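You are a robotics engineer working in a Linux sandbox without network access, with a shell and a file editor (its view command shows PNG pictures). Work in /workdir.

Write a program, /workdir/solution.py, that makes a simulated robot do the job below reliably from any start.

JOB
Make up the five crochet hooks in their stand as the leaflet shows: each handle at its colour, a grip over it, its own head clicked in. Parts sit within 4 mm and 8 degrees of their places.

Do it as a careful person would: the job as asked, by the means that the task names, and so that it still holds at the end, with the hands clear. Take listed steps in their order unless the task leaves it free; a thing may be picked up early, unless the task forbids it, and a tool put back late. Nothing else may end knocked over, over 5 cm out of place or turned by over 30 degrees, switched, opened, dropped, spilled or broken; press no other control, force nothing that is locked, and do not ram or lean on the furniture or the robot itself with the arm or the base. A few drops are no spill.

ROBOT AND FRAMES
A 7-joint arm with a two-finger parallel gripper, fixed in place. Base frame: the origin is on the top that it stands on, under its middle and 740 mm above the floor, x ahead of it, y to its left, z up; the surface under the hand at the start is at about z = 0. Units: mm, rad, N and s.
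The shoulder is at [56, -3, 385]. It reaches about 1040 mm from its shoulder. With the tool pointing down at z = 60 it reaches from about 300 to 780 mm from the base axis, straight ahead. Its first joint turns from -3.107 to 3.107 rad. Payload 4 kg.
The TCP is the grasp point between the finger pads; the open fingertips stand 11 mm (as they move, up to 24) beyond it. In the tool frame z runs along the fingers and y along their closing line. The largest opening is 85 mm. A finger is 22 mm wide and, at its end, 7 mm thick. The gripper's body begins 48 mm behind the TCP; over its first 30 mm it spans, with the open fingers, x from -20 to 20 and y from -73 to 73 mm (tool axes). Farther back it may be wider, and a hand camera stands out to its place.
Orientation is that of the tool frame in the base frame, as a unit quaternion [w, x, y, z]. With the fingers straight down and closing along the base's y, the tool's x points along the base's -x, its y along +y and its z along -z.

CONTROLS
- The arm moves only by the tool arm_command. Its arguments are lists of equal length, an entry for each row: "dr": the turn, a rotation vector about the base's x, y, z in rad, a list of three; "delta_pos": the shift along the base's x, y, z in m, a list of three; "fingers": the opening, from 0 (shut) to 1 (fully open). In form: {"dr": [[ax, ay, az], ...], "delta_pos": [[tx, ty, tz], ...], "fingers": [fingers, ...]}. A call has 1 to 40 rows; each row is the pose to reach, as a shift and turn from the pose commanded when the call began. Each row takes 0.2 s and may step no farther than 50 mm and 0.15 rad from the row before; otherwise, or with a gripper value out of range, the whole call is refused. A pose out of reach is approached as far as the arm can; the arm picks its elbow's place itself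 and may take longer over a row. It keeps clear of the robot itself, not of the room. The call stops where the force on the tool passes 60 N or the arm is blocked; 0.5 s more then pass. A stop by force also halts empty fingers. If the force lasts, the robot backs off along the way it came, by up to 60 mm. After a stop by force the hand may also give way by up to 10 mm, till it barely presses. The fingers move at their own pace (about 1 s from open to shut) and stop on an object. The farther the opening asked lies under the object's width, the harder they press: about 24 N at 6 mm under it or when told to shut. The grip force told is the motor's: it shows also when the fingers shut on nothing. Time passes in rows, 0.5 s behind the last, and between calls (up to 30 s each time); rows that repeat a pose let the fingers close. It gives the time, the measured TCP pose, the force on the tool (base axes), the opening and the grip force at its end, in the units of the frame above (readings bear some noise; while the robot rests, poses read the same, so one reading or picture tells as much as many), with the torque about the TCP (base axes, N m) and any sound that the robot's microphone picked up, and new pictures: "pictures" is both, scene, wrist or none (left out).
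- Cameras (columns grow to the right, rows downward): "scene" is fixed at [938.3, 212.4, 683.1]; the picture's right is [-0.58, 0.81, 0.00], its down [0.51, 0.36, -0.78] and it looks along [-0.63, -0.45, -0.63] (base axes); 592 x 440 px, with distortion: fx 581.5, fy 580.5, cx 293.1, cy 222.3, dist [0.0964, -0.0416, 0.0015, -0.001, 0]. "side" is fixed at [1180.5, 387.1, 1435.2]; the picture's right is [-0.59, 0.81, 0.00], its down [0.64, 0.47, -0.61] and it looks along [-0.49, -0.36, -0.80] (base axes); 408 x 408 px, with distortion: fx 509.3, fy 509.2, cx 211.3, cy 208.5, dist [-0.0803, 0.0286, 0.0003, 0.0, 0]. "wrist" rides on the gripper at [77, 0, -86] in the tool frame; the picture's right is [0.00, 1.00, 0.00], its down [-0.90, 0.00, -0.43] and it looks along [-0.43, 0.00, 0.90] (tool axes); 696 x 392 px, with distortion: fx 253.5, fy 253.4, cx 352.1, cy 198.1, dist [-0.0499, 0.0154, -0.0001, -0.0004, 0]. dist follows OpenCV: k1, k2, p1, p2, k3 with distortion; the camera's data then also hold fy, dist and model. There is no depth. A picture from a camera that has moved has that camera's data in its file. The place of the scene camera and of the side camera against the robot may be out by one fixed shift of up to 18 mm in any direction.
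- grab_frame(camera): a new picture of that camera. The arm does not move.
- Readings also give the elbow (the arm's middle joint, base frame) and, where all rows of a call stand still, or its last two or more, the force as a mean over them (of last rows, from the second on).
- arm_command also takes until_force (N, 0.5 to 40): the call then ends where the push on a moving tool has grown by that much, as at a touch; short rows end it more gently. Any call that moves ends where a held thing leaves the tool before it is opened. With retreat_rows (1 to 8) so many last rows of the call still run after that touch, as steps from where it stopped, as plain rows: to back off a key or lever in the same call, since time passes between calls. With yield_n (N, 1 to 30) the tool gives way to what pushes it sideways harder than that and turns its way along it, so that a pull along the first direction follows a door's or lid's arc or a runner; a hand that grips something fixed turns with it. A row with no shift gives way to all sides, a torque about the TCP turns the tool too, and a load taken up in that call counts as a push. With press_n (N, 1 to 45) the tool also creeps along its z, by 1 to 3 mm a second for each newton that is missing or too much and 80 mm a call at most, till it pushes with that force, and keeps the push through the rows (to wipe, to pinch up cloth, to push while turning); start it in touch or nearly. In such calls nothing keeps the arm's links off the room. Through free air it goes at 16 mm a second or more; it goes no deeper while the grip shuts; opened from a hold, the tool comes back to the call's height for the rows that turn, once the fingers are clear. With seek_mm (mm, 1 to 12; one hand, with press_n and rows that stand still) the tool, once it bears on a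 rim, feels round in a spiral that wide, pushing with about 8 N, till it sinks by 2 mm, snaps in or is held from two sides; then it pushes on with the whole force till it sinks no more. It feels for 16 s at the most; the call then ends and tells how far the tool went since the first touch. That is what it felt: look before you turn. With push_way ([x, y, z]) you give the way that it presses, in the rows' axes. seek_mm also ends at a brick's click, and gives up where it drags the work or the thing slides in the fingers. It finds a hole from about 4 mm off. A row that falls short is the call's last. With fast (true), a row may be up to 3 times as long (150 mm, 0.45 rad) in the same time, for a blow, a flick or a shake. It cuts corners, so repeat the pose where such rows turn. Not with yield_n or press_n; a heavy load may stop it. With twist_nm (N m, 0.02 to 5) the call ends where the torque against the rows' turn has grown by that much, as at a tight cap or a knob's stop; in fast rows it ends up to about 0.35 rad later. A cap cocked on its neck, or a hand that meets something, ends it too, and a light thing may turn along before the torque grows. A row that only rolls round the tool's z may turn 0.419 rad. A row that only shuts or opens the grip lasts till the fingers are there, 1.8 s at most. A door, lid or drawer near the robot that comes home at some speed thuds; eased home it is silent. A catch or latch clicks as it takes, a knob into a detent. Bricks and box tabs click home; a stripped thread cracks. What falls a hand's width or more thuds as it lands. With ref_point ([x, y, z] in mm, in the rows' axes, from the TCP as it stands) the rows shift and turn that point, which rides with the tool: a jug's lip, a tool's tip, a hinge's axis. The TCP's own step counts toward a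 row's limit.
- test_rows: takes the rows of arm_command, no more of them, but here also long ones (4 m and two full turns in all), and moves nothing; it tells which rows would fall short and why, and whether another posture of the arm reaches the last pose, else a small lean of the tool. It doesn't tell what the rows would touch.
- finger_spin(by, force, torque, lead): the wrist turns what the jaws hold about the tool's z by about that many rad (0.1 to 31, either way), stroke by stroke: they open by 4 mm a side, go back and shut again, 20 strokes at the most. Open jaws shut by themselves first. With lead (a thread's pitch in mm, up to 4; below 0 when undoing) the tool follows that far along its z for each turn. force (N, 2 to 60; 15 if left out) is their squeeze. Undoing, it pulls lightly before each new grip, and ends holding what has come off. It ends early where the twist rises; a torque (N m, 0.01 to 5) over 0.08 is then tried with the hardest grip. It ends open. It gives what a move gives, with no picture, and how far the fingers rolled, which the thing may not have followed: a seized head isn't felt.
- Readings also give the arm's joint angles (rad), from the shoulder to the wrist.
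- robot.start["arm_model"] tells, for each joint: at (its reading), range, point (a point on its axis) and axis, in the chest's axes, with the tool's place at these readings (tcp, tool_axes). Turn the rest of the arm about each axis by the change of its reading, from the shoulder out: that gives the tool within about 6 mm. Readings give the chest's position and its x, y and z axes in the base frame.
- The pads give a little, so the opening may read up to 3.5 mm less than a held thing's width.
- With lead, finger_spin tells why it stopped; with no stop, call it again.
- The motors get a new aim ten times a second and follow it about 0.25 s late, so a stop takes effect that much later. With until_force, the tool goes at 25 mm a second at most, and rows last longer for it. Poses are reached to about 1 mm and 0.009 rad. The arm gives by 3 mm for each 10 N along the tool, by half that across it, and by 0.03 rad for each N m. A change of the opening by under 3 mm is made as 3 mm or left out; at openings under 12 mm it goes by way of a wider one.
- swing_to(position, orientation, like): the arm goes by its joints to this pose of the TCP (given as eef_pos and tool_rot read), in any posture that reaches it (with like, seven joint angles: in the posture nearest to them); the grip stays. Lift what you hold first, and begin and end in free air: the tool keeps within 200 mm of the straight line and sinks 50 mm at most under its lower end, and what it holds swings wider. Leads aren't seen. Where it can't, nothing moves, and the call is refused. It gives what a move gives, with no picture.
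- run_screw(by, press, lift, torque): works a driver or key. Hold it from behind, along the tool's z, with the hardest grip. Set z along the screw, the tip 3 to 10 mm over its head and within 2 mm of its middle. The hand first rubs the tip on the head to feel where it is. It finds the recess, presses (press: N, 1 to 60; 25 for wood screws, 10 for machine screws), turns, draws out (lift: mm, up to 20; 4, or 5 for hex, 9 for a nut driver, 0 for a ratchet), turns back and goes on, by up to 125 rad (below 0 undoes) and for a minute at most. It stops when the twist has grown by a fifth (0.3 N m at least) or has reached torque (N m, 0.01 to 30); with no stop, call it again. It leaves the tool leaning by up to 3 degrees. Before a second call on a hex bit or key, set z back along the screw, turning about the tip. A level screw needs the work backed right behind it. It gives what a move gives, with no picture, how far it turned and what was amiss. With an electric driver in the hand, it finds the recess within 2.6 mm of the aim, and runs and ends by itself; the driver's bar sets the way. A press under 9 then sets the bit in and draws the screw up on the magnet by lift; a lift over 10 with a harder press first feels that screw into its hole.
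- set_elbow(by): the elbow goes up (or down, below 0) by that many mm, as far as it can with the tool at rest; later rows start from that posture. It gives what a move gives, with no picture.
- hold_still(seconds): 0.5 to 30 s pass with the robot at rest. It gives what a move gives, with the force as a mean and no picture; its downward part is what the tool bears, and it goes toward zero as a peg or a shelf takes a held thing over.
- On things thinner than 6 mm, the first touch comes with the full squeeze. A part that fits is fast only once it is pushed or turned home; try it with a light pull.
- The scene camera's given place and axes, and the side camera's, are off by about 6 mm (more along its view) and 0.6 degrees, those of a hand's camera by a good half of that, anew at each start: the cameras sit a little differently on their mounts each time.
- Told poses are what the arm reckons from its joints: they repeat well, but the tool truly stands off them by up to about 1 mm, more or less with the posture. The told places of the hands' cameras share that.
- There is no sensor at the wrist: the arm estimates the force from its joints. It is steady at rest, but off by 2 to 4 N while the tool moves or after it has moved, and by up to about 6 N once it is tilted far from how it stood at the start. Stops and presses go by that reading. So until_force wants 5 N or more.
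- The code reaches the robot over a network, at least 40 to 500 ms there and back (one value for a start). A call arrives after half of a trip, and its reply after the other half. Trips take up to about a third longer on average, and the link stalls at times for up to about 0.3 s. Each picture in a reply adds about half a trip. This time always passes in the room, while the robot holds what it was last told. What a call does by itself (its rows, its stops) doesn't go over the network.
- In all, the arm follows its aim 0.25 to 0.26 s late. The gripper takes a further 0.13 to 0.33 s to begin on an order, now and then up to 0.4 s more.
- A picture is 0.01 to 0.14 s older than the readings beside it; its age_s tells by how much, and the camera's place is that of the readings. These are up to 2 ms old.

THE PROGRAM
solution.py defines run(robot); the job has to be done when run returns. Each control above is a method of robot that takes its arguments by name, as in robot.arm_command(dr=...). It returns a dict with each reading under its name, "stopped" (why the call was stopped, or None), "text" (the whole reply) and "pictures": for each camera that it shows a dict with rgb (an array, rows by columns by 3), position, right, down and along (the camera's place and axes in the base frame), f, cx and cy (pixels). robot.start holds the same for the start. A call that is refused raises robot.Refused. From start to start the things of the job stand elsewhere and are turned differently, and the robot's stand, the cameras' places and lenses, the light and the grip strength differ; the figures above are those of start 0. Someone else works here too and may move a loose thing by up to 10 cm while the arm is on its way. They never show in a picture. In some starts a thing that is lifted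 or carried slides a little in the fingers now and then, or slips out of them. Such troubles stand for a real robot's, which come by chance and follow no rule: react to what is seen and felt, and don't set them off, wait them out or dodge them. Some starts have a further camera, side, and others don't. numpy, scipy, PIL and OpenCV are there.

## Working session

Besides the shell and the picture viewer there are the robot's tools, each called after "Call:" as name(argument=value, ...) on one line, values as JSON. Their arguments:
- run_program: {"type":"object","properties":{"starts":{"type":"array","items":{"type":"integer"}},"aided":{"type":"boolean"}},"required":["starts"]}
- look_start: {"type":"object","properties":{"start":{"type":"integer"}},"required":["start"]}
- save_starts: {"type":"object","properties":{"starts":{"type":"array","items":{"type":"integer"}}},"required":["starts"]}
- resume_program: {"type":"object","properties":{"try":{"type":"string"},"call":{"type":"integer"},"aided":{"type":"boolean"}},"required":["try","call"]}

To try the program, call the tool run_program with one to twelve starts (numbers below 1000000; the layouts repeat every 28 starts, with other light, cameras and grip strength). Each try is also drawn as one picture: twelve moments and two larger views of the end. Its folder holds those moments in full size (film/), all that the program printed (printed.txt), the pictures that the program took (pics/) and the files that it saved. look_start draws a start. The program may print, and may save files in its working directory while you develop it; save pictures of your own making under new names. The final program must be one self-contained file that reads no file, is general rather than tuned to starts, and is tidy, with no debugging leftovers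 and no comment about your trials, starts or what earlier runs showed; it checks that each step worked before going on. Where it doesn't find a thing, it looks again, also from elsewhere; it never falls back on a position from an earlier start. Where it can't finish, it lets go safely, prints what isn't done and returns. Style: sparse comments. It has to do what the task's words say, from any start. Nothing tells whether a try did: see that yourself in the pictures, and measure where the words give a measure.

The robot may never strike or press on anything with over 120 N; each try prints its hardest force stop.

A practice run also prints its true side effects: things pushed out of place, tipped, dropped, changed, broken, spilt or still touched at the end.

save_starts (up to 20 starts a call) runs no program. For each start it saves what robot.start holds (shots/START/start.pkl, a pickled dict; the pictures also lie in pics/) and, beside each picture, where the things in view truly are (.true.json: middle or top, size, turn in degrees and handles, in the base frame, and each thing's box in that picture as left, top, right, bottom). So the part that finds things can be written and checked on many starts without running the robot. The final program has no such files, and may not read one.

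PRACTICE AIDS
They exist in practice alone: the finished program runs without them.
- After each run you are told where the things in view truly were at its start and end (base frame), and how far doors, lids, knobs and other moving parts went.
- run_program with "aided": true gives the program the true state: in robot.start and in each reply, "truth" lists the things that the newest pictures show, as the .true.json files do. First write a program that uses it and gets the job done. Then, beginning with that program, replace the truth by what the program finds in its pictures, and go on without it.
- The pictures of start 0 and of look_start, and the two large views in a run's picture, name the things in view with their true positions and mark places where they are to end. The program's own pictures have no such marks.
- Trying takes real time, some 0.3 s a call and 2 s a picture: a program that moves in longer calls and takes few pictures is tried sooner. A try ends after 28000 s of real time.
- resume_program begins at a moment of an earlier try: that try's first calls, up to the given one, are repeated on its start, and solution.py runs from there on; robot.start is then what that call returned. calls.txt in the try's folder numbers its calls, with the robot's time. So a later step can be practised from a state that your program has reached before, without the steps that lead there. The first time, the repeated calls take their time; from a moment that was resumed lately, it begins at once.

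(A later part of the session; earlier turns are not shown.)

Call:
run_program(starts=[0,3,6,10], aided=true)

```text
start 0: the program ran to its end; ended at 70 s after 30 calls; force stops 0; side effects: none; picture: runs/008_start0/film.png
truly, at the start (base frame, mm): hook stand middle [387.0, -309.0, 17.0], turned -177.0 degrees; green hook handle middle [531.0, -174.0, 49.0], turned -173.0 degrees; rubber grip middle [699.0, -252.0, 20.0], turned -168.0 degrees; red hook handle middle [432.0, -186.0, 49.0], turned -173.0 degrees; rubber grip middle [566.0, -269.0, 20.0], turned 18.0 degrees; blue hook handle middle [630.0, -163.0, 49.0], turned -173.0 degrees; rubber grip middle [185.0, -332.0, 20.0], turned 68.0 degrees; purple hook handle middle [481.0, -180.0, 49.0], turned -173.0 degrees; rubber grip middle [133.0, -269.0, 20.0], turned 156.0 degrees; yellow hook handle middle [581.0, -169.0, 49.0], turned -173.0 degrees; rubber grip middle [155.0, -375.0, 20.0], turned 159.0 degrees; green hook head middle [201.0, -131.0, 44.0], turned 162.0 degrees; red hook head middle [344.0, -177.0, 44.0], turned 162.0 degrees; blue hook head middle [153.0, -116.0, 44.0], turned 162.0 degrees; purple hook head middle [296.0, -162.0, 44.0], turned 162.0 degrees; yellow hook head middle [249.0, -146.0, 44.0], turned 162.0 degrees
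truly, at the end (base frame, mm): hook stand middle [387.0, -309.0, 17.0], turned -177.0 degrees; green hook handle middle [531.0, -174.0, 49.0], turned -173.0 degrees; rubber grip middle [699.0, -252.0, 20.0], turned -168.0 degrees; red hook handle middle [432.0, -186.0, 49.0], turned -173.0 degrees; rubber grip middle [566.0, -269.0, 20.0], turned 18.0 degrees; blue hook handle middle [630.0, -163.0, 49.0], turned -173.0 degrees; rubber grip middle [185.0, -332.0, 20.0], turned 68.0 degrees; purple hook handle middle [481.0, -180.0, 49.0], turned -173.0 degrees; rubber grip middle [133.0, -269.0, 20.0], turned 156.0 degrees; yellow hook handle middle [581.0, -169.0, 49.0], turned -173.0 degrees; rubber grip middle [155.0, -375.0, 20.0], turned 159.0 degrees; green hook head middle [201.0, -131.0, 44.0], turned 162.0 degrees; red hook head middle [344.0, -177.0, 44.0], turned 162.0 degrees; blue hook head middle [153.0, -116.0, 44.0], turned 162.0 degrees; purple hook head middle [296.0, -162.0, 44.0], turned 162.0 degrees; yellow hook head middle [249.0, -146.0, 44.0], turned 162.0 degrees

start 3: the program ran to its end; ended at 72 s after 30 calls; force stops 0; side effects: none; picture: runs/008_start3/film.png
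truly, at the start (base frame, mm): hook stand middle [420.0, -295.0, 17.0], turned -175.0 degrees; green hook handle middle [600.0, -133.0, 49.0], turned 155.0 degrees; rubber grip middle [788.0, -353.0, 20.0], turned 93.0 degrees; red hook handle middle [509.0, -91.0, 49.0], turned 155.0 degrees; rubber grip middle [605.0, -273.0, 20.0], turned -140.0 degrees; blue hook handle middle [691.0, -174.0, 49.0], turned 155.0 degrees; rubber grip middle [235.0, -286.0, 20.0], turned -104.0 degrees; purple hook handle middle [554.0, -112.0, 49.0], turned 155.0 degrees; rubber grip middle [219.0, -337.0, 20.0], turned -151.0 degrees; yellow hook handle middle [645.0, -153.0, 49.0], turned 155.0 degrees; rubber grip middle [166.0, -454.0, 20.0], turned 170.0 degrees; green hook head middle [248.0, -171.0, 44.0], turned -177.0 degrees; red hook head middle [398.0, -162.0, 44.0], turned -177.0 degrees; blue hook head middle [198.0, -174.0, 44.0], turned -177.0 degrees; purple hook head middle [348.0, -165.0, 44.0], turned -177.0 degrees; yellow hook head middle [298.0, -168.0, 44.0], turned -177.0 degrees
truly, at the end (base frame, mm): hook stand middle [420.0, -295.0, 17.0], turned -175.0 degrees; green hook handle middle [600.0, -133.0, 49.0], turned 155.0 degrees; rubber grip middle [788.0, -353.0, 20.0], turned 93.0 degrees; red hook handle middle [509.0, -91.0, 49.0], turned 155.0 degrees; rubber grip middle [605.0, -273.0, 20.0], turned -140.0 degrees; blue hook handle middle [691.0, -174.0, 49.0], turned 155.0 degrees; rubber grip middle [235.0, -286.0, 20.0], turned -104.0 degrees; purple hook handle middle [554.0, -112.0, 49.0], turned 155.0 degrees; rubber grip middle [219.0, -337.0, 20.0], turned -151.0 degrees; yellow hook handle middle [645.0, -153.0, 49.0], turned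 155.0 degrees; rubber grip middle [166.0, -454.0, 20.0], turned 170.0 degrees; green hook head middle [248.0, -171.0, 44.0], turned -177.0 degrees; red hook head middle [398.0, -162.0, 44.0], turned -177.0 degrees; blue hook head middle [198.0, -174.0, 44.0], turned -177.0 degrees; purple hook head middle [348.0, -165.0, 44.0], turned -177.0 degrees; yellow hook head middle [298.0, -168.0, 44.0], turned -177.0 degrees

start 6: the program ran to its end; ended at 82 s after 30 calls; force stops 0; side effects: none; picture: runs/008_start6/film.png
truly, at the start (base frame, mm): hook stand middle [737.0, 250.0, 17.0], turned -127.0 degrees; green hook handle middle [602.0, 398.0, 49.0], turned -132.0 degrees; rubber grip middle [823.0, 500.0, 20.0], turned 155.0 degrees; red hook handle middle [535.0, 324.0, 49.0], turned -132.0 degrees; rubber grip middle [922.0, 285.0, 20.0], turned 57.0 degrees; blue hook handle middle [669.0, 472.0, 49.0], turned -132.0 degrees; rubber grip middle [565.0, 125.0, 20.0], turned 0.0 degrees; purple hook handle middle [568.0, 361.0, 49.0], turned -132.0 degrees; rubber grip middle [650.0, 77.0, 20.0], turned -170.0 degrees; yellow hook handle middle [636.0, 435.0, 49.0], turned -132.0 degrees; rubber grip middle [570.0, 50.0, 20.0], turned -109.0 degrees; green hook head middle [506.0, 194.0, 44.0], turned -135.0 degrees; red hook head middle [612.0, 301.0, 44.0], turned -135.0 degrees; blue hook head middle [470.0, 159.0, 44.0], turned -135.0 degrees; purple hook head middle [576.0, 265.0, 44.0], turned -135.0 degrees; yellow hook head middle [541.0, 230.0, 44.0], turned -135.0 degrees
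truly, at the end (base frame, mm): hook stand middle [737.0, 250.0, 17.0], turned -127.0 degrees; green hook handle middle [602.0, 398.0, 49.0], turned -132.0 degrees; rubber grip middle [823.0, 500.0, 20.0], turned 155.0 degrees; red hook handle middle [535.0, 324.0, 49.0], turned -132.0 degrees; rubber grip middle [922.0, 285.0, 20.0], turned 57.0 degrees; blue hook handle middle [669.0, 472.0, 49.0], turned -132.0 degrees; rubber grip middle [565.0, 125.0, 20.0], turned 0.0 degrees; purple hook handle middle [568.0, 361.0, 49.0], turned -132.0 degrees; rubber grip middle [650.0, 77.0, 20.0], turned -170.0 degrees; yellow hook handle middle [636.0, 435.0, 49.0], turned -132.0 degrees; rubber grip middle [570.0, 50.0, 20.0], turned -109.0 degrees; green hook head middle [506.0, 194.0, 44.0], turned -135.0 degrees; red hook head middle [612.0, 301.0, 44.0], turned -135.0 degrees; blue hook head middle [470.0, 159.0, 44.0], turned -135.0 degrees; purple hook head middle [576.0, 265.0, 44.0], turned -135.0 degrees; yellow hook head middle [541.0, 230.0, 44.0], turned -135.0 degrees

start 10: the program ran to its end; ended at 72 s after 30 calls; force stops 0; side effects: none; picture: runs/008_start10/film.png
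truly, at the start (base frame, mm): hook stand middle [277.0, 441.0, 17.0], turned 82.0 degrees; green hook handle middle [124.0, 594.0, 49.0], turned -93.0 degrees; rubber grip middle [149.0, 779.0, 20.0], turned 179.0 degrees; red hook handle middle [119.0, 494.0, 49.0], turned -93.0 degrees; rubber grip middle [270.0, 614.0, 20.0], turned -9.0 degrees; blue hook handle middle [129.0, 694.0, 49.0], turned -93.0 degrees; rubber grip middle [283.0, 232.0, 20.0], turned -49.0 degrees; purple hook handle middle [122.0, 544.0, 49.0], turned -93.0 degrees; rubber grip middle [369.0, 191.0, 20.0], turned -25.0 degrees; yellow hook handle middle [126.0, 644.0, 49.0], turned -93.0 degrees; rubber grip middle [233.0, 244.0, 20.0], turned -59.0 degrees; green hook head middle [136.0, 200.0, 44.0], turned -85.0 degrees; red hook head middle [123.0, 350.0, 44.0], turned -85.0 degrees; blue hook head middle [140.0, 151.0, 44.0], turned -85.0 degrees; purple hook head middle [127.0, 300.0, 44.0], turned -85.0 degrees; yellow hook head middle [131.0, 250.0, 44.0], turned -85.0 degrees
truly, at the end (base frame, mm): hook stand middle [277.0, 441.0, 17.0], turned 82.0 degrees; green hook handle middle [124.0, 594.0, 49.0], turned -93.0 degrees; rubber grip middle [149.0, 779.0, 20.0], turned 179.0 degrees; red hook handle middle [119.0, 494.0, 49.0], turned -93.0 degrees; rubber grip middle [270.0, 614.0, 20.0], turned -9.0 degrees; blue hook handle middle [129.0, 694.0, 49.0], turned -93.0 degrees; rubber grip middle [283.0, 232.0, 20.0], turned -49.0 degrees; purple hook handle middle [122.0, 544.0, 49.0], turned -93.0 degrees; rubber grip middle [369.0, 191.0, 20.0], turned -25.0 degrees; yellow hook handle middle [126.0, 644.0, 49.0], turned -93.0 degrees; rubber grip middle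 [233.0, 244.0, 20.0], turned -59.0 degrees; green hook head middle [136.0, 200.0, 44.0], turned -85.0 degrees; red hook head middle [123.0, 350.0, 44.0], turned -85.0 degrees; purple hook head middle [127.0, 300.0, 44.0], turned -85.0 degrees; yellow hook head middle [131.0, 250.0, 44.0], turned -85.0 degrees; head strip middle [131.0, 250.0, 11.0], turned -85.0 degrees
```

```bash
cd /workdir; ls runs; grep -hE "^(no|refused)" runs/00[89]*/log.txt runs/01*/log.txt; head -12 runs/008*/log.txt | cut -c1-200
```

```text
002_start1
004_start0
005_start0
006_start0
007_start0
008_start0
008_start10
008_start3
008_start6
==> runs/008_start0/log.txt <==
   . 1.9 move [ 284.5 -348.5  333.2]  -> [284.1, -348.5, 333.1]  F [-0.1, 0.3, 0.1] gap 0.0  q [-0.96  0.32  0.06  1.72 -0.02  1.1  -2.12]
   . 6.7 swing [ 387. -309.  310.] [-0.76  0.42 -0.    1.64 -0.    1.08 -0.76] -> [387.1, -308.5, 310.0]  F [-0.3, 1.4, -0.1] gap 0.0  q [-0.75  0.42  0.01  1.64 -0.    1.08 -0.76]
   . 8.0 move [ 387. -309.  310.]  -> [386.9, -308.7, 310.1]  F [-0.4, 1.6, -0.2] gap 0.0  q [-0.75  0.42  0.01  1.64 -0.    1.08 -0.76]
   . 10.1 swing [ 551.  -190.3  310. ] [-0.37  0.59 -0.    1.36 -0.    1.2  -1.15] -> [550.9, -190.0, 309.3]  F [0.2, 0.9, -0.6] gap 0.0  q [-0.37  0.59  0.    1.35  0.    1.2  -1.15]
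   . 11.4 move [ 551.  -190.3  310. ]  -> [551.0, -190.3, 309.9]  F [0.0, 1.1, -0.9] gap 0.0  q [-0.37  0.59  0.    1.35  0.    1.2  -1.15]
   . 23.0 swing [ 236.6 -242.5  310. ] [-0.94  0.11 -0.    2.09  0.    0.95  2.56] -> [237.2, -242.6, 310.0]  F [1.1, 1.9, -0.5] gap 0.0  q [-1.01  0.11 -0.08  2.09  0.01  0.94  2.55]
   . 24.3 move [ 236.6 -242.5  310. ]  -> [237.2, -242.6, 309.9]  F [1.2, 1.8, -0.6] gap 0.0  q [-1.01  0.11 -0.08  2.09  0.01  0.94  2.55]
   . 26.4 swing [ 387. -309.  310.] [-0.76  0.42 -0.    1.64  0.    1.08  2.38] -> [388.1, -308.8, 310.1]  F [-1.5, 0.6, -0.6] gap 0.0  q [-0.79  0.43 -0.04  1.64  0.02  1.08  2.36]
   . 27.6 move [ 387. -309.  310.]  -> [387.0, -309.4, 310.2]  F [-1.0, 1.0, 0.1] gap 0.0  q [-0.79  0.42 -0.04  1.64  0.02  1.07  2.36]
   . 29.6 swing [ 387. -309.  190.] [-0.76  0.6  -0.    1.8   0.    0.74  2.38] -> [387.1, -308.8, 189.9]  F [-0.5, 1.1, -0.2] gap 0.0  q [-0.78  0.6  -0.02  1.8   0.02  0.74  2.36]
   . 30.9 move [ 387. -309.  190.]  -> [387.0, -308.7, 189.7]  F [-0.3, 1.0, -0.2] gap 0.0  q [-0.78  0.6  -0.02  1.8   0.02  0.74  2.36]
   . 36.3 swing [ 387. -309.  190.] [-0.76  0.6  -0.    1.8   0.    0.74  0.81] -> [387.0, -308.7, 189.7]  F [-0.3, 1.1, -0.2] gap 0.0  q [-0.76  0.6   0.01  1.8  -0.01  0.74  0.82]

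==> runs/008_start10/log.txt <==
   . 1.8 move [ 94.2 450.3 313.3]  -> [94.1, 450.3, 313.3]  F [0.1, 0.0, 0.0] gap 0.0  q [ 1.42  0.43 -0.11  1.63  0.05  1.09  1.6 ]
   . 10.8 swing [277. 441. 310.] [ 1.11  0.51  0.    1.49 -0.    1.14 -1.25] -> [276.6, 440.6, 310.3]  F [-0.4, 0.0, 0.0] gap 0.0  q [ 1.12  0.51  0.02  1.49 -0.01  1.14 -1.23]
   . 12.0 move [277. 441. 310.]  -> [276.5, 440.6, 310.2]  F [-0.4, -0.1, 0.0] gap 0.0  q [ 1.12  0.51  0.02  1.49 -0.01  1.14 -1.23]
   . 14.3 swing [187.9 606.7 310. ] [ 1.36  0.83  0.    0.9  -0.    1.41 -1.5 ] -> [187.9, 606.3, 309.8]  F [1.7, 0.5, -1.9] gap 0.0  q [ 1.37  0.83  0.02  0.91 -0.02  1.41 -1.49]
   . 15.6 move [187.9 606.7 310. ]  -> [187.8, 606.2, 309.9]  F [1.7, 0.4, -1.9] gap 0.0  q [ 1.36  0.82  0.02  0.91 -0.02  1.41 -1.48]
   . 25.6 swing [144.4 288.  310. ] [1.29 0.11 0.   2.09 0.   0.95 1.72] -> [144.9, 288.4, 310.3]  F [0.4, -1.1, -0.1] gap 0.0  q [ 1.23  0.11 -0.06  2.09  0.01  0.95  1.7 ]
   . 26.8 move [144.4 288.  310. ]  -> [144.1, 287.8, 310.2]  F [0.2, -1.1, -0.2] gap 0.0  q [ 1.23  0.11 -0.06  2.09  0.01  0.95  1.7 ]
   . 29.1 swing [277. 441. 310.] [1.11 0.51 0.   1.49 0.   1.14 1.89] -> [277.2, 441.2, 310.0]  F [1.8, 0.5, -1.2] gap 0.0  q [ 1.12  0.52  0.01  1.48 -0.01  1.14  1.89]
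   . 30.3 move [277. 441. 310.]  -> [276.8, 441.1, 310.4]  F [1.7, 0.5, -1.0] gap 0.0  q [ 1.12  0.52  0.01  1.49 -0.    1.14  1.89]
   . 32.1 swing [277. 441. 190.] [1.11 0.67 0.   1.65 0.   0.82 1.89] -> [276.3, 441.0, 189.5]  F [-0.1, 0.5, 1.6] gap 0.0  q [ 1.1   0.67 -0.02  1.66  0.02  0.82  1.87]
   . 33.3 move [277. 441. 190.]  -> [276.3, 441.0, 190.3]  F [-0.1, 0.7, 1.7] gap 0.0  q [ 1.1   0.67 -0.02  1.66  0.02  0.82  1.87]
   . 38.6 swing [277. 441. 190.] [1.11 0.67 0.   1.65 0.   0.82 0.32] -> [276.5, 441.0, 190.1]  F [0.3, -1.8, 0.6] gap 0.0  q [ 1.1   0.67 -0.01  1.65  0.01  0.82  0.32]

==> runs/008_start3/log.txt <==
   . 1.3 move [481.5 167.9 310. ]  -> [481.1, 167.6, 310.1]  F [0.2, 0.4, -0.2] gap 2.0  q [-0.1   0.54 -0.74  1.61  0.39  1.14  2.41]
   . 11.3 swing [ 420. -295.  310.] [-0.69  0.46 -0.    1.59 -0.    1.1  -0.8 ] -> [419.9, -294.6, 309.8]  F [0.2, -0.8, -0.7] gap 0.0  q [-0.65  0.46  0.05  1.59 -0.02  1.1  -0.78]
   . 12.5 move [ 420. -295.  310.]  -> [420.0, -294.6, 309.9]  F [0.2, -0.9, -0.7] gap 0.0  q [-0.65  0.46  0.05  1.59 -0.02  1.1  -0.78]
   . 14.7 swing [ 579.8 -170.6  310. ] [-0.32  0.64 -0.    1.27 -0.    1.24 -1.17] -> [580.0, -170.0, 309.6]  F [0.7, -0.1, 0.2] gap 0.0  q [-0.3   0.64  0.04  1.27 -0.03  1.23 -1.14]
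   . 15.9 move [ 579.8 -170.6  310. ]  -> [579.8, -170.4, 309.9]  F [0.7, 0.0, 0.1] gap 0.0  q [-0.3   0.64  0.04  1.27 -0.03  1.23 -1.14]
   . 27.3 swing [ 261.2 -222.5  310. ] [-0.84  0.11 -0.    2.09  0.    0.95  2.49] -> [260.8, -222.3, 309.8]  F [3.1, -1.0, 0.2] gap 0.0  q [-0.88  0.11 -0.04  2.09  0.    0.95  2.49]
   . 28.5 move [ 261.2 -222.5  310. ]  -> [261.0, -222.4, 309.9]  F [3.0, -1.1, 0.2] gap 0.0  q [-0.88  0.11 -0.04  2.09  0.    0.95  2.49]
   . 30.6 swing [ 420. -295.  310.] [-0.69  0.46 -0.    1.59  0.    1.1   2.34] -> [420.4, -294.9, 309.2]  F [0.3, 0.1, 0.2] gap 0.0  q [-0.7   0.46 -0.01  1.58  0.    1.1   2.34]
   . 31.8 move [ 420. -295.  310.]  -> [420.2, -295.0, 309.8]  F [0.3, 0.0, 0.3] gap 0.0  q [-0.7   0.46 -0.01  1.58  0.    1.1   2.34]
   . 33.6 swing [ 420. -295.  190.] [-0.69  0.63 -0.    1.75  0.    0.77  2.34] -> [419.7, -294.9, 189.7]  F [0.7, -1.2, 0.5] gap 0.0  q [-0.71  0.63 -0.02  1.74  0.02  0.77  2.33]
   . 34.8 move [ 420. -295.  190.]  -> [419.8, -295.2, 190.3]  F [0.8, -1.2, 0.6] gap 0.0  q [-0.71  0.63 -0.02  1.74  0.02  0.77  2.33]
   . 40.2 swing [ 420. -295.  190.] [-0.69  0.63 -0.    1.75  0.    0.77  0.77] -> [419.6, -294.9, 189.9]  F [1.3, -0.9, 0.9] gap 0.0  q [-0.69  0.63 -0.    1.74  0.    0.77  0.77]

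==> runs/008_start6/log.txt <==
   . 2.0 move [325.6 358.8 352.1]  -> [325.6, 358.9, 351.9]  F [0.1, 0.0, 0.0] gap 0.0  q [ 0.85  0.38 -0.11  1.57  0.04  1.2   2.17]
   . 12.2 swing [641.7 214.8 310. ] [ 0.35  0.83  0.    0.9  -0.    1.41 -1.  ] -> [641.6, 214.9, 310.2]  F [0.3, 2.7, -0.5] gap 0.0  q [ 0.36  0.83  0.01  0.9  -0.01  1.42 -0.99]
   . 13.8 move [641.7 214.8 310. ]  -> [641.6, 215.0, 310.2]  F [0.1, 2.8, -0.6] gap 0.0  q [ 0.36  0.83  0.01  0.9  -0.01  1.42 -0.99]
   . 15.8 swing [579.  339.3 310. ] [ 0.58  0.83  0.    0.9  -0.    1.41 -1.22] -> [578.9, 339.6, 310.4]  F [1.8, 1.9, 1.8] gap 0.0  q [ 0.58  0.83  0.02  0.9  -0.01  1.42 -1.22]
   . 17.4 move [579.  339.3 310. ]  -> [579.1, 339.3, 310.2]  F [2.0, 1.9, 1.9] gap 0.0  q [ 0.58  0.83  0.02  0.9  -0.01  1.42 -1.22]
   . 28.4 swing [546.8 180.4 310. ] [0.35 0.57 0.   1.39 0.   1.18 2.14] -> [547.1, 180.6, 310.1]  F [0.9, 1.9, -0.2] gap 0.0  q [ 0.35  0.57 -0.    1.39  0.    1.18  2.14]
   . 30.0 move [546.8 180.4 310. ]  -> [547.1, 180.7, 310.0]  F [0.9, 1.9, -0.1] gap 0.0  q [ 0.35  0.57 -0.    1.39  0.    1.18  2.14]
   . 32.5 swing [641.7 214.8 310. ] [0.35 0.83 0.   0.9  0.   1.41 2.14] -> [641.7, 214.3, 309.9]  F [-0.8, 1.0, 1.0] gap 0.0  q [ 0.35  0.83 -0.01  0.91  0.    1.41  2.15]
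   . 34.1 move [641.7 214.8 310. ]  -> [641.5, 214.4, 310.2]  F [-1.0, 1.0, 1.1] gap 0.0  q [ 0.35  0.83 -0.01  0.91  0.    1.41  2.15]
   . 36.2 swing [707.3 239.1 190. ] [0.35 1.14 0.   0.63 0.   1.37 2.14] -> [707.1, 239.8, 189.6]  F [-0.6, 1.7, 0.8] gap 0.0  q [ 0.35  1.14 -0.02  0.63  0.01  1.37  2.14]
   . 37.8 move [707.3 239.1 190. ]  -> [706.9, 239.5, 190.3]  F [-0.5, 1.7, 0.6] gap 0.0  q [ 0.35  1.14 -0.02  0.64  0.01  1.37  2.14]
   . 43.6 swing [707.3 239.1 190. ] [0.35 1.14 0.   0.63 0.   1.37 0.57] -> [707.3, 238.8, 190.3]  F [-0.3, 2.8, 1.3] gap 0.0  q [ 0.36  1.14  0.02  0.63 -0.03  1.38  0.59]grep: runs/01*/log.txt: No such file or directory
```

```bash
cd /workdir && ls && wc -l src/*.py
```

```text
cam.py
kin.py
lib0.py
mont.py
pics
runs
shots
solution.py
src
start0
tr.py
v
  191 src/a_base.py
  101 src/c_move.py
   11 src/dev.py
  303 total
```

```bash
cd /workdir && cat src/a_base.py src/c_move.py src/dev.py
```

```text
"""Makes up five crochet hooks in their stand: handles, then grips, then heads."""
import itertools

import cv2
import numpy as np
from scipy.optimize import least_squares
from scipy.spatial.transform import Rotation

# Lengths are in mm and angles in rad. Colours are in the order of the stand's labels.
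COLOURS = ("green", "red", "blue", "purple", "yellow")
UP = np.array([0.0, 0.0, 1.0])


def turn(vector):
    return Rotation.from_rotvec(vector).as_matrix()


def about(axis, angle):
    """Rotation matrices about x, y or z (0, 1, 2) for an array of angles."""
    return turn(np.asarray(angle, float).reshape(-1, 1) * np.eye(3)[axis]).reshape(np.shape(angle) + (3, 3))


def tool_frame(heading, tilt):
    """The camera looks toward heading; a positive tilt lowers the camera's side."""
    return about(2, heading) @ about(1, np.pi - np.asarray(tilt))


def wrap(angle):
    return (angle + np.pi) % (2 * np.pi) - np.pi


def at(xy, z):
    return np.array([xy[0], xy[1], z], float)


def unit(v):
    return v / np.maximum(np.linalg.norm(v, axis=-1, keepdims=True), 1e-9)


def carry(pose, points):
    """Points of a thing's own frame in the base frame, for a pose (x, y, yaw)."""
    return np.asarray(points, float) @ about(2, pose[2]).T + at(pose, 0)


# ---------------------------------------------------------------- the hand

CAMERA_AT = np.array([76.8, 0.0, -86.6])
CAMERA_AXES = np.array([[0, 1, 0], [-0.9028, 0, -0.4301], [-0.4301, 0, 0.9028]])


def tip_reach(gap):
    """How far the fingertips stand beyond the TCP."""
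    return np.sqrt(57.5 ** 2 - (gap / 2 - 5.7) ** 2) - 33.0


def finger_links(gap):
    """Each link of a finger: its ends in the tool's y and z, its radius and its half width."""
    h, e = gap / 2, tip_reach(gap)
    drive = 0.68 - 0.8 * gap / 85
    inner, outer = (h + 7.5, e - 44.5), (h + 25.5, e - 51)
    knuckle = (30.6 + 31.7 * np.cos(drive), -83.5 + 31.7 * np.sin(drive))
    return [((h + 4, e - 4), (h + 4, e - 34), 4, 11), ((h + 9, e - 22), (h + 10, e - 40), 5.5, 8),
            (inner, outer, 6.5, 13.5), ((13.2, -77.5), inner, 6.5, 19.5),
            (outer, knuckle, 6.5, 13.5), (knuckle, (30.6, -83.5), 7, 13.5)]


def hand_solids(gap):
    """The parts of the hand that its own camera sees, each as the corners of a convex solid."""
    ring = np.exp(1j * np.pi / 4 * (np.arange(8) + 0.5)) * 1.06
    solids = [np.array(list(itertools.product((-20, 20), (-22, 22), (-80, -62))), float),
              np.array([(40 * c.real, 40 * c.imag, z) for c in ring for z in (-76, -100)])]
    for side in (-1, 1):
        h, e = gap / 2, tip_reach(gap)
        solids.append(np.array(list(itertools.product((-11, 11), (side * h, side * (h + 7.5)), (e, e - 38)))))
        for a, b, r, w in finger_links(gap)[1:]:
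            solids.append(np.array([(x, side * (y + r * c.real), z + r * c.imag)
                                    for y, z in (a, b) for c in ring for x in (-w, w)]))
    return solids


def hand_balls(gap):
    """Balls (x, y, z, radius) in the tool frame that fill the hand, its camera and the wrist."""
    balls = []
    for (a, b, r, w), side in itertools.product(finger_links(gap), (-1, 1)):
        count = int(np.hypot(*np.subtract(a, b)) / (1.5 * r)) + 2
        for (y, z), x in itertools.product(np.linspace(a, b, count), np.linspace(r - w, w - r, 2 + (w > 2 * r))):
            balls.append((x, side * y, z, r))
    balls += [(x, y, -68, 12) for x in (-9, 9) for y in (-15, 0, 15)]
    balls += [(0, 0, z, 42) for z in (-105, -130)] + [(0, 0, z, 50) for z in range(-165, -330, -35)]
    balls += [(82 + 0.9 * s, y, -96 + 0.43 * s, 18) for s in (-7, 7) for y in (-7, 7)]
    balls += [(55, 0, -115, 18), (-42, 0, -122, 26)] + [(60, y, -168, 26) for y in (-25, 25)]
    return np.array(balls, float)


# ---------------------------------------------------------------- the arm

class Kinematics:
    def __init__(self, start):
        model, chest = start["arm_model"], np.array(start["chest position"])
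        self.rest, self.limits = np.array(model["at"]), np.array(model["range"])
        self.points, self.axes = np.array(model["point"]) + chest, unit(np.array(model["axis"]))
        self.tcp, self.frame = np.array(model["tcp"]) + chest, np.array(model["tool_axes"]).T
        self.shoulder = at(self.points[0], self.points[1][2])
        self.upper, self.fore, self.hand = (np.linalg.norm(a - b) for a, b in (
            self.points[[1, 3]], self.points[[3, 5]], (self.points[5], self.tcp)))

    def bearing(self, p):
        return np.arctan2(p[1] - self.shoulder[1], p[0] - self.shoulder[0])

    def forward(self, q):
        frame, shift = np.eye(3), np.zeros(3)
        for point, axis, angle in zip(self.points, self.axes, q - self.rest):
            step = turn(axis * angle)
            shift, frame = shift + frame @ (point - step @ point), frame @ step
        return frame @ self.tcp + shift, frame @ self.frame

    def inverse(self, p, frame, flip=False):
        """Joint angles with the elbow up, and their least margin to a limit, for arrays of poses."""
        wrist = p - self.hand * frame[..., 2] - self.shoulder
        r, d = np.hypot(wrist[..., 0], wrist[..., 1]), np.linalg.norm(wrist, axis=-1)
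        a, b = self.upper, self.fore
        q1 = np.arctan2(wrist[..., 1], wrist[..., 0])
        q2 = np.arctan2(r, wrist[..., 2]) - np.arccos(np.clip((a * a + d * d - b * b) / (2 * a * d), -1, 1))
        q4 = np.arccos(np.clip((d * d - a * a - b * b) / (2 * a * b), -1, 1))
        m = np.swapaxes(about(2, q1) @ about(1, q2 + q4), -1, -2) @ frame @ about(2, np.pi)
        q5, q6 = -np.arctan2(m[..., 1, 2], m[..., 0, 2]), np.arccos(np.clip(m[..., 2, 2], -1, 1))
        q7 = -np.arctan2(m[..., 2, 1], -m[..., 2, 0])
        if flip:
            q5, q6, q7 = wrap(q5 + np.pi), -q6, wrap(q7 + np.pi)
        q = np.stack([q1, q2, 0 * q1, q4, q5, q6, q7], -1)
        margin = np.minimum(q - self.limits[:, 0], self.limits[:, 1] - q).min(-1)
        return q, np.minimum(margin, q4 - 0.22)


# ---------------------------------------------------------------- pictures

class View:
    """A picture with its camera. fix corrects the camera's told place (mm) and axes (rad)."""

    def __init__(self, picture, fix=np.zeros(6), gap=None):
        self.rgb = np.asarray(picture["rgb"], np.float32)
        u, _, vt = np.linalg.svd(np.array([picture[k] for k in ("right", "down", "along")], float))
        self.told_axes, self.told_place = u @ vt, np.array(picture["position"], float)
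        self.focal = np.array([picture["f"], picture.get("fy", picture["f"])])
        self.centre = np.array([picture["cx"], picture["cy"]])
        self.dist = np.array(picture.get("dist", np.zeros(5)), float)
        self.gap, self.cache = gap, {}
        self.refit(fix)

    def refit(self, fix):
        self.axes = turn(fix[3:]) @ self.told_axes
        self.place = self.told_place + fix[:3] @ self.told_axes
        self.cache.pop("hand", None)

    def project(self, points):
        local = (points - self.place) @ self.axes.T
        depth = np.maximum(local[..., 2], 1.0)
        x, y = local[..., 0] / depth, local[..., 1] / depth
        r2 = np.minimum(x * x + y * y, 1.5 * np.sum((self.centre / self.focal) ** 2))
        k1, k2, p1, p2, k3 = self.dist
        scale = 1 + r2 * (k1 + r2 * (k2 + r2 * k3))
        bent = np.stack([x * scale + 2 * p1 * x * y + p2 * (r2 + 2 * x * x),
                         y * scale + 2 * p2 * x * y + p1 * (r2 + 2 * y * y)], -1)
        return bent * self.focal + self.centre

    def on_plane(self, pixels, z):
        matrix = np.array([[self.focal[0], 0, self.centre[0]], [0, self.focal[1], self.centre[1]], [0, 0, 1]])
        flat = cv2.undistortPoints(np.array(pixels, float).reshape(-1, 1, 2), matrix, self.dist)[:, 0]
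        rays = np.c_[flat, np.ones(len(flat))] @ self.axes
        return self.place + rays * (z - self.place[2]) / np.minimum(rays[:, 2:], -1e-3)

    def tool(self):
        """The tool's pose, from the told pose of the camera that rides on it."""
        frame = self.told_axes.T @ CAMERA_AXES
        return self.told_place - frame @ CAMERA_AT, frame

    def paint(self, mask, points, grow=0):
        outline = cv2.convexHull(np.clip(self.project(points) * 16, -3e4, 3e4).astype(np.int32))
        cv2.fillConvexPoly(mask, outline, 1, shift=4)
        if grow:
            cv2.polylines(mask, [outline], True, 1, 2 * grow, shift=4)

    def hand_mask(self):
        if "hand" not in self.cache:
            mask = np.zeros(self.rgb.shape[:2], np.uint8)
            if self.gap is not None:
                tcp, frame = self.tool()
                for solid in hand_solids(self.gap):
                    self.paint(mask, solid @ frame.T + tcp, 2)
            self.cache["hand"] = mask
        return self.cache["hand"]


# ---------------------------------------------------------------- moving

class Trouble(Exception):
    """A step did not work."""


class Room:
    """What the hand must keep off: upright cylinders, boxes on the top, and the leaning leaflet."""

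    def __init__(self):
        self.posts = [(60, 0, 52, 460), (-50, 175, 45, 1500)]
        self.boxes = [(15, 45, 0, 106, 172, 101)]
        self.leaflet = None

    def clearance(self, balls, p, frame):
        """The least distance of the balls from all that, for arrays of tool poses."""
        points = (balls[:, :3] @ np.swapaxes(frame, -1, -2) + p[..., None, :]).astype(np.float32)
        x, y, z = np.moveaxis(points, -1, 0)

        def beyond(aside, above):
            return np.hypot(np.maximum(aside, 0), np.maximum(above, 0)) + np.minimum(np.maximum(aside, above), 0)

        def local(cx, cy, yaw):
            c, s = np.float32(np.cos(yaw)), np.float32(np.sin(yaw))
            return (x - cx) * c + (y - cy) * s, (y - cy) * c - (x - cx) * s

        least = np.full(z.shape, 200, np.float32)
        for cx, cy, radius, top in np.array(self.posts, np.float32):
            least = np.minimum(least, beyond(np.hypot(x - cx, y - cy) - radius, z - top))
        for cx, cy, yaw, half_u, half_v, top in np.array(self.boxes, np.float32):
            u, v = local(cx, cy, yaw)
            least = np.minimum(least, beyond(beyond(abs(u) - half_u, abs(v) - half_v), z - top))
        if self.leaflet is not None:
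            u, v = local(*np.float32(self.leaflet))
            wedge = np.maximum(np.maximum(z * np.sin(LEAN) - v * np.cos(LEAN), v - 200), z - LEAFLET[1] * np.cos(LEAN))
            least = np.minimum(least, beyond(abs(u) - LEAFLET[0] / 2, wedge) - 6)
        return (least - balls[:, 3]).min(-1)


class Arm:
    """The robot's controls, by absolute poses. p and frame are the pose last commanded."""

    def __init__(self, robot):
        self.robot, self.reply, self.model = robot, robot.start, Kinematics(robot.start)
        self.opening = 85.0
        self.resync()

    @property
    def here(self):
        return np.array(self.reply["eef_pos"], float)

    @property
    def gap(self):
        return self.reply["finger_gap"]

    def resync(self):
        w, x, y, z = self.reply["tool_rot"]
        self.p, self.frame = self.here, Rotation.from_quat([x, y, z, w]).as_matrix()

    def rows(self, p, frame, step, rest):
        shift, spin = p - self.p, Rotation.from_matrix(frame @ self.frame.T).as_rotvec()
        count = int(max(np.linalg.norm(shift) / step, np.linalg.norm(spin) / 0.12)) + 1
        shares = np.minimum(np.arange(1, count + rest + 1) / count, 1)[:, None]
        return dict(dr=(shares * spin).tolist(), delta_pos=(shares * shift / 1000).tolist(),
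                    fingers=[self.opening / 85] * len(shares))

    def move(self, p=None, frame=None, step=40, rest=0, picture=False, **options):
        """A straight move; tells whether it was stopped."""
        p = self.p if p is None else np.array(p, float)
        frame = self.frame if frame is None else frame
        self.reply = self.robot.arm_command(**self.rows(p, frame, step, rest + 2 * picture),
                                            pictures="wrist" if picture else "none", **options)
        self.p, self.frame = p, frame
        stopped = bool(self.reply["stopped"])
        if stopped or "press_n" in options:
            self.p = self.here
        trace("move", p.round(1), options, self.reply)  # DEV
        return stopped

    def fingers(self, opening):
        self.opening = opening
        self.move()

    def posture(self, p, frame):
        """The joint angles for a pose, with the wrist as it is now where that has room; or None."""
        now = np.array(self.reply["joint angles"])
        options = [self.model.inverse(p, frame, flip) for flip in (False, True)]
        options = [(np.abs(q - now).max() + 3 * (abs(q[4]) > 2) + 10 * max(0, 0.15 - margin), k, q)
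                   for k, (q, margin) in enumerate(options) if margin > 0.01]
        return min(options)[2] if options else None

    def swing(self, p, frame, q):
        x, y, z, w = Rotation.from_matrix(frame).as_quat()
        self.reply = self.robot.swing_to(position=list(map(float, p)), orientation=[w, x, y, z], like=q.tolist())
        self.p, self.frame = np.array(p, float), frame
        trace("swing", self.p.round(1), q.round(2), self.reply)  # DEV
        if self.reply["stopped"] or np.linalg.norm(self.here - p) > 8:
            self.resync()
            raise Trouble("the arm did not get to where it was sent")
import pickle, time
_LOG = [None]
def log(*a):
    if _LOG[0] is None: _LOG[0] = open('log.txt', 'w')
    with np.printoptions(suppress=True, precision=2, linewidth=200):
        print(*a, file=_LOG[0], flush=True)
def trace(tag, a, b, L):
    extra = {k: v for k, v in L.items() if not k.startswith('stopped') and k not in ('mean force','text','t','eef_pos','tool_rot','force','ft_torque','finger_gap','gripper_force','joint angles','elbow','chest position','chest axes','truth','pictures',"joints allow a turn about the tool's z of")}
    log('   .', L['t'], tag, a, b if len(b) else '', '->', L['eef_pos'], (L['stopped'] or '')[:70], 'F', L['force'], 'gap', L['finger_gap'], extra or '', 'q', np.round(L['joint angles'], 2))
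def keep(name, obj):
    pickle.dump(obj, open(name + '.pkl', 'wb'))
```

```bash
cd /workdir && tail -80 solution.py; cat tr.py cam.py mont.py; ls runs
```

```text
                    fingers=[self.opening / 85] * len(shares))

    def move(self, p=None, frame=None, step=40, rest=0, picture=False, **options):
        """A straight move; tells whether it was stopped."""
        p = self.p if p is None else np.array(p, float)
        frame = self.frame if frame is None else frame
        self.reply = self.robot.arm_command(**self.rows(p, frame, step, rest + 2 * picture),
                                            pictures="wrist" if picture else "none", **options)
        self.p, self.frame = p, frame
        stopped = bool(self.reply["stopped"])
        if stopped or "press_n" in options:
            self.p = self.here
        trace("move", p.round(1), options, self.reply)  # DEV
        return stopped

    def fingers(self, opening):
        self.opening = opening
        self.move()

    def posture(self, p, frame):
        """The joint angles for a pose, with the wrist as it is now where that has room; or None."""
        now = np.array(self.reply["joint angles"])
        options = [self.model.inverse(p, frame, flip) for flip in (False, True)]
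        options = [(np.abs(q - now).max() + 3 * (abs(q[4]) > 2) + 10 * max(0, 0.15 - margin), k, q)
                   for k, (q, margin) in enumerate(options) if margin > 0.01]
        return min(options)[2] if options else None

    def swing(self, p, frame, q):
        x, y, z, w = Rotation.from_matrix(frame).as_quat()
        self.reply = self.robot.swing_to(position=list(map(float, p)), orientation=[w, x, y, z], like=q.tolist())
        self.p, self.frame = np.array(p, float), frame
        trace("swing", self.p.round(1), q.round(2), self.reply)  # DEV
        if self.reply["stopped"] or np.linalg.norm(self.here - p) > 8:
            self.resync()
            raise Trouble("the arm did not get to where it was sent")
import pickle, time
_LOG = [None]
def log(*a):
    if _LOG[0] is None: _LOG[0] = open('log.txt', 'w')
    with np.printoptions(suppress=True, precision=2, linewidth=200):
        print(*a, file=_LOG[0], flush=True)
def trace(tag, a, b, L):
    extra = {k: v for k, v in L.items() if not k.startswith('stopped') and k not in ('mean force','text','t','eef_pos','tool_rot','force','ft_torque','finger_gap','gripper_force','joint angles','elbow','chest position','chest axes','truth','pictures',"joints allow a turn about the tool's z of")}
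    log('   .', L['t'], tag, a, b if len(b) else '', '->', L['eef_pos'], (L['stopped'] or '')[:70], 'F', L['force'], 'gap', L['finger_gap'], extra or '', 'q', np.round(L['joint angles'], 2))
def keep(name, obj):
    pickle.dump(obj, open(name + '.pkl', 'wb'))
def run(robot):
    arm=Arm(robot); K=arm.model; T={}
    def upd(r):
        for t in r.get('truth',[]): T[(t['name'],tuple(t['centre']))]=t
    upd(robot.start); shots=[]
    def shot(tag,p,h,t=0.0):
        R=tool_frame(h,t); p=np.array(p,float); q=arm.posture(p,R)
        if q is None: log('no posture',tag,p,h); return False
        try: arm.swing(p,R,q)
        except (robot.Refused,Trouble) as e: log('refused',tag,e); return False
        arm.move(picture=True); upd(arm.reply)
        pic=dict(arm.reply['pictures']['wrist']); shots.append(dict(tag=tag,pic=pic,gap=arm.gap,tcp=arm.here,h=h,t=t)); return True
    st=[t for t in T.values() if 'stand' in t['name']][0]; c=np.array(st['centre'][:2]); yaw=np.radians(st['yaw'])
    def near(c,hi=620,lo=300):
        d=c-K.shoulder[:2]; r=np.linalg.norm(d); return K.shoulder[:2]+d/r*np.clip(r,lo,hi)
    arm.opening=0; arm.move(at(arm.p,max(arm.p[2],310)))
    b=K.bearing(c); u=np.array([np.cos(yaw),np.sin(yaw)])
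    if u@[np.cos(b),np.sin(b)]<0: u=-u
    a=np.arctan2(u[1],u[0]); v=np.array([-u[1],u[0]])
    shot('survey',at(near(c),310),a+np.pi/2)
    shot('survey',at(near(c+u*170+v*110),310),a+np.pi/2)
    shot('survey',at(near(c-u*170+v*110),310),a-np.pi/2)
    shot('survey',at(near(c),310),a-np.pi/2)
    for z,h in ((190,a-np.pi/2),(190,a+np.pi),(190,a+np.pi/2),(130,a+np.pi/2)): shot('calib',at(near(c,690),z),h)
    arm.fingers(34)
    def hover(tag,t,z):
        p=np.array(t['centre'][:2]); h=K.bearing(p)+np.pi
        arm.move(at(arm.p,200))
        if shot(tag,at(p,200),h): 
            arm.move(at(p,z),picture=True); shots.append(dict(tag=tag+'low',pic=dict(arm.reply['pictures']['wrist']),gap=arm.gap,tcp=arm.here,h=h,t=0))
    rad=lambda t:abs(np.linalg.norm(np.array(t['centre'][:2])-[60,0])-480)
    for k,z in (('handle',125),('head',110),('grip',80)):
        hover(k,min((t for t in T.values() if k in t['name']),key=rad),z)
    keep('shots',dict(shots=shots,truth=list(T.values()),start=robot.start))
import json,pickle,numpy as np
def truth(i):
    T={}
    for c in ['scene','wrist','side']:
        try: d=json.load(open(f'/workdir/shots/{i}/pics/000_{c}.true.json'))
        except: continue
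        for t in d['things']: T[(t['name'],tuple(t['centre']))]=t
    return list(T.values())
def start(i): return pickle.load(open(f'/workdir/shots/{i}/start.pkl','rb'))
import json,numpy as np,cv2
from PIL import Image, ImageDraw
def load(p):
    d=json.load(open(p[:-4]+'.json')); d['rgb']=np.array(Image.open(p).convert('RGB'))
    for k in ('position','right','down','along','dist'): d[k]=np.array(d[k],float)
    return d
def KR(c): return np.array([[c['f'],0,c['cx']],[0,c.get('fy',c['f']),c['cy']],[0,0,1]]),np.array([c['right'],c['down'],c['along']])
def proj(c,P):
    K,R=KR(c); X=(np.atleast_2d(P)-c['position'])@R.T
    return cv2.projectPoints(X.astype(float),np.zeros(3),np.zeros(3),K,c['dist'])[0][:,0]
def ray(c,uv):
    K,R=KR(c); n=cv2.undistortPoints(np.array(uv,float).reshape(-1,1,2),K,c['dist'])[:,0]
    d=np.c_[n,np.ones(len(n))]@R; return d/np.linalg.norm(d,axis=1,keepdims=True)
def onz(c,uv,z):
    d=ray(c,uv); return c['position']+d*((z-c['position'][2])/d[:,2:3])
def tri(obs):
    A=np.zeros((3,3));b=np.zeros(3)
    for c,uv in obs:
        d=ray(c,uv)[0]; M=np.eye(3)-np.outer(d,d); A+=M; b+=M@c['position']
    X=np.linalg.solve(A,b); return X,[ (proj(c,X)[0]-uv).round(1) for c,uv in obs]
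def zoom(p,box,s,out,grid=10,gamma=1.0):
    im=Image.open(p).convert('RGB').crop(box)
    if gamma!=1: im=Image.fromarray((255*(np.array(im)/255.)**gamma).astype(np.uint8))
    im=im.resize((im.width*s,im.height*s),Image.BICUBIC); D=ImageDraw.Draw(im)
    if grid:
        for x in range(-(-box[0]//grid)*grid,box[2],grid): D.line([((x-box[0]+.5)*s,0),((x-box[0]+.5)*s,8)],fill='red'); D.text(((x-box[0]+.5)*s,8),str(x),fill='red')
        for y in range(-(-box[1]//grid)*grid,box[3],grid): D.line([(0,(y-box[1]+.5)*s),(8,(y-box[1]+.5)*s)],fill='red'); D.text((8,(y-box[1]+.5)*s),str(y),fill='red')
    if out: im.save(out)
    return im
import sys
from PIL import Image, ImageDraw
def mont(files,out,cols=3,scale=1.0,crop=None):
    ims=[]
    for f in files:
        im=Image.open(f).convert('RGB')
        if crop: im=im.crop(crop)
        if scale!=1: im=im.resize((int(im.width*scale),int(im.height*scale)),Image.LANCZOS)
        ImageDraw.Draw(im).text((3,3),'/'.join(f.split('/')[-1:]),fill=(255,0,0),font_size=14); ims.append(im)
    w=max(i.width for i in ims);h=max(i.height for i in ims)
    M=Image.new('RGB',(w*cols,h*((len(ims)+cols-1)//cols)))
    for k,im in enumerate(ims): M.paste(im,((k%cols)*w,(k//cols)*h))
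    M.save(out)
if __name__=='__main__':
    a=sys.argv
    crop=tuple(map(int,a[4].split(','))) if a[4]!='-' else None
    mont(a[5:],a[1],int(a[2]),float(a[3]),crop)
002_start1
004_start0
005_start0
006_start0
007_start0
008_start0
008_start10
008_start3
008_start6
```

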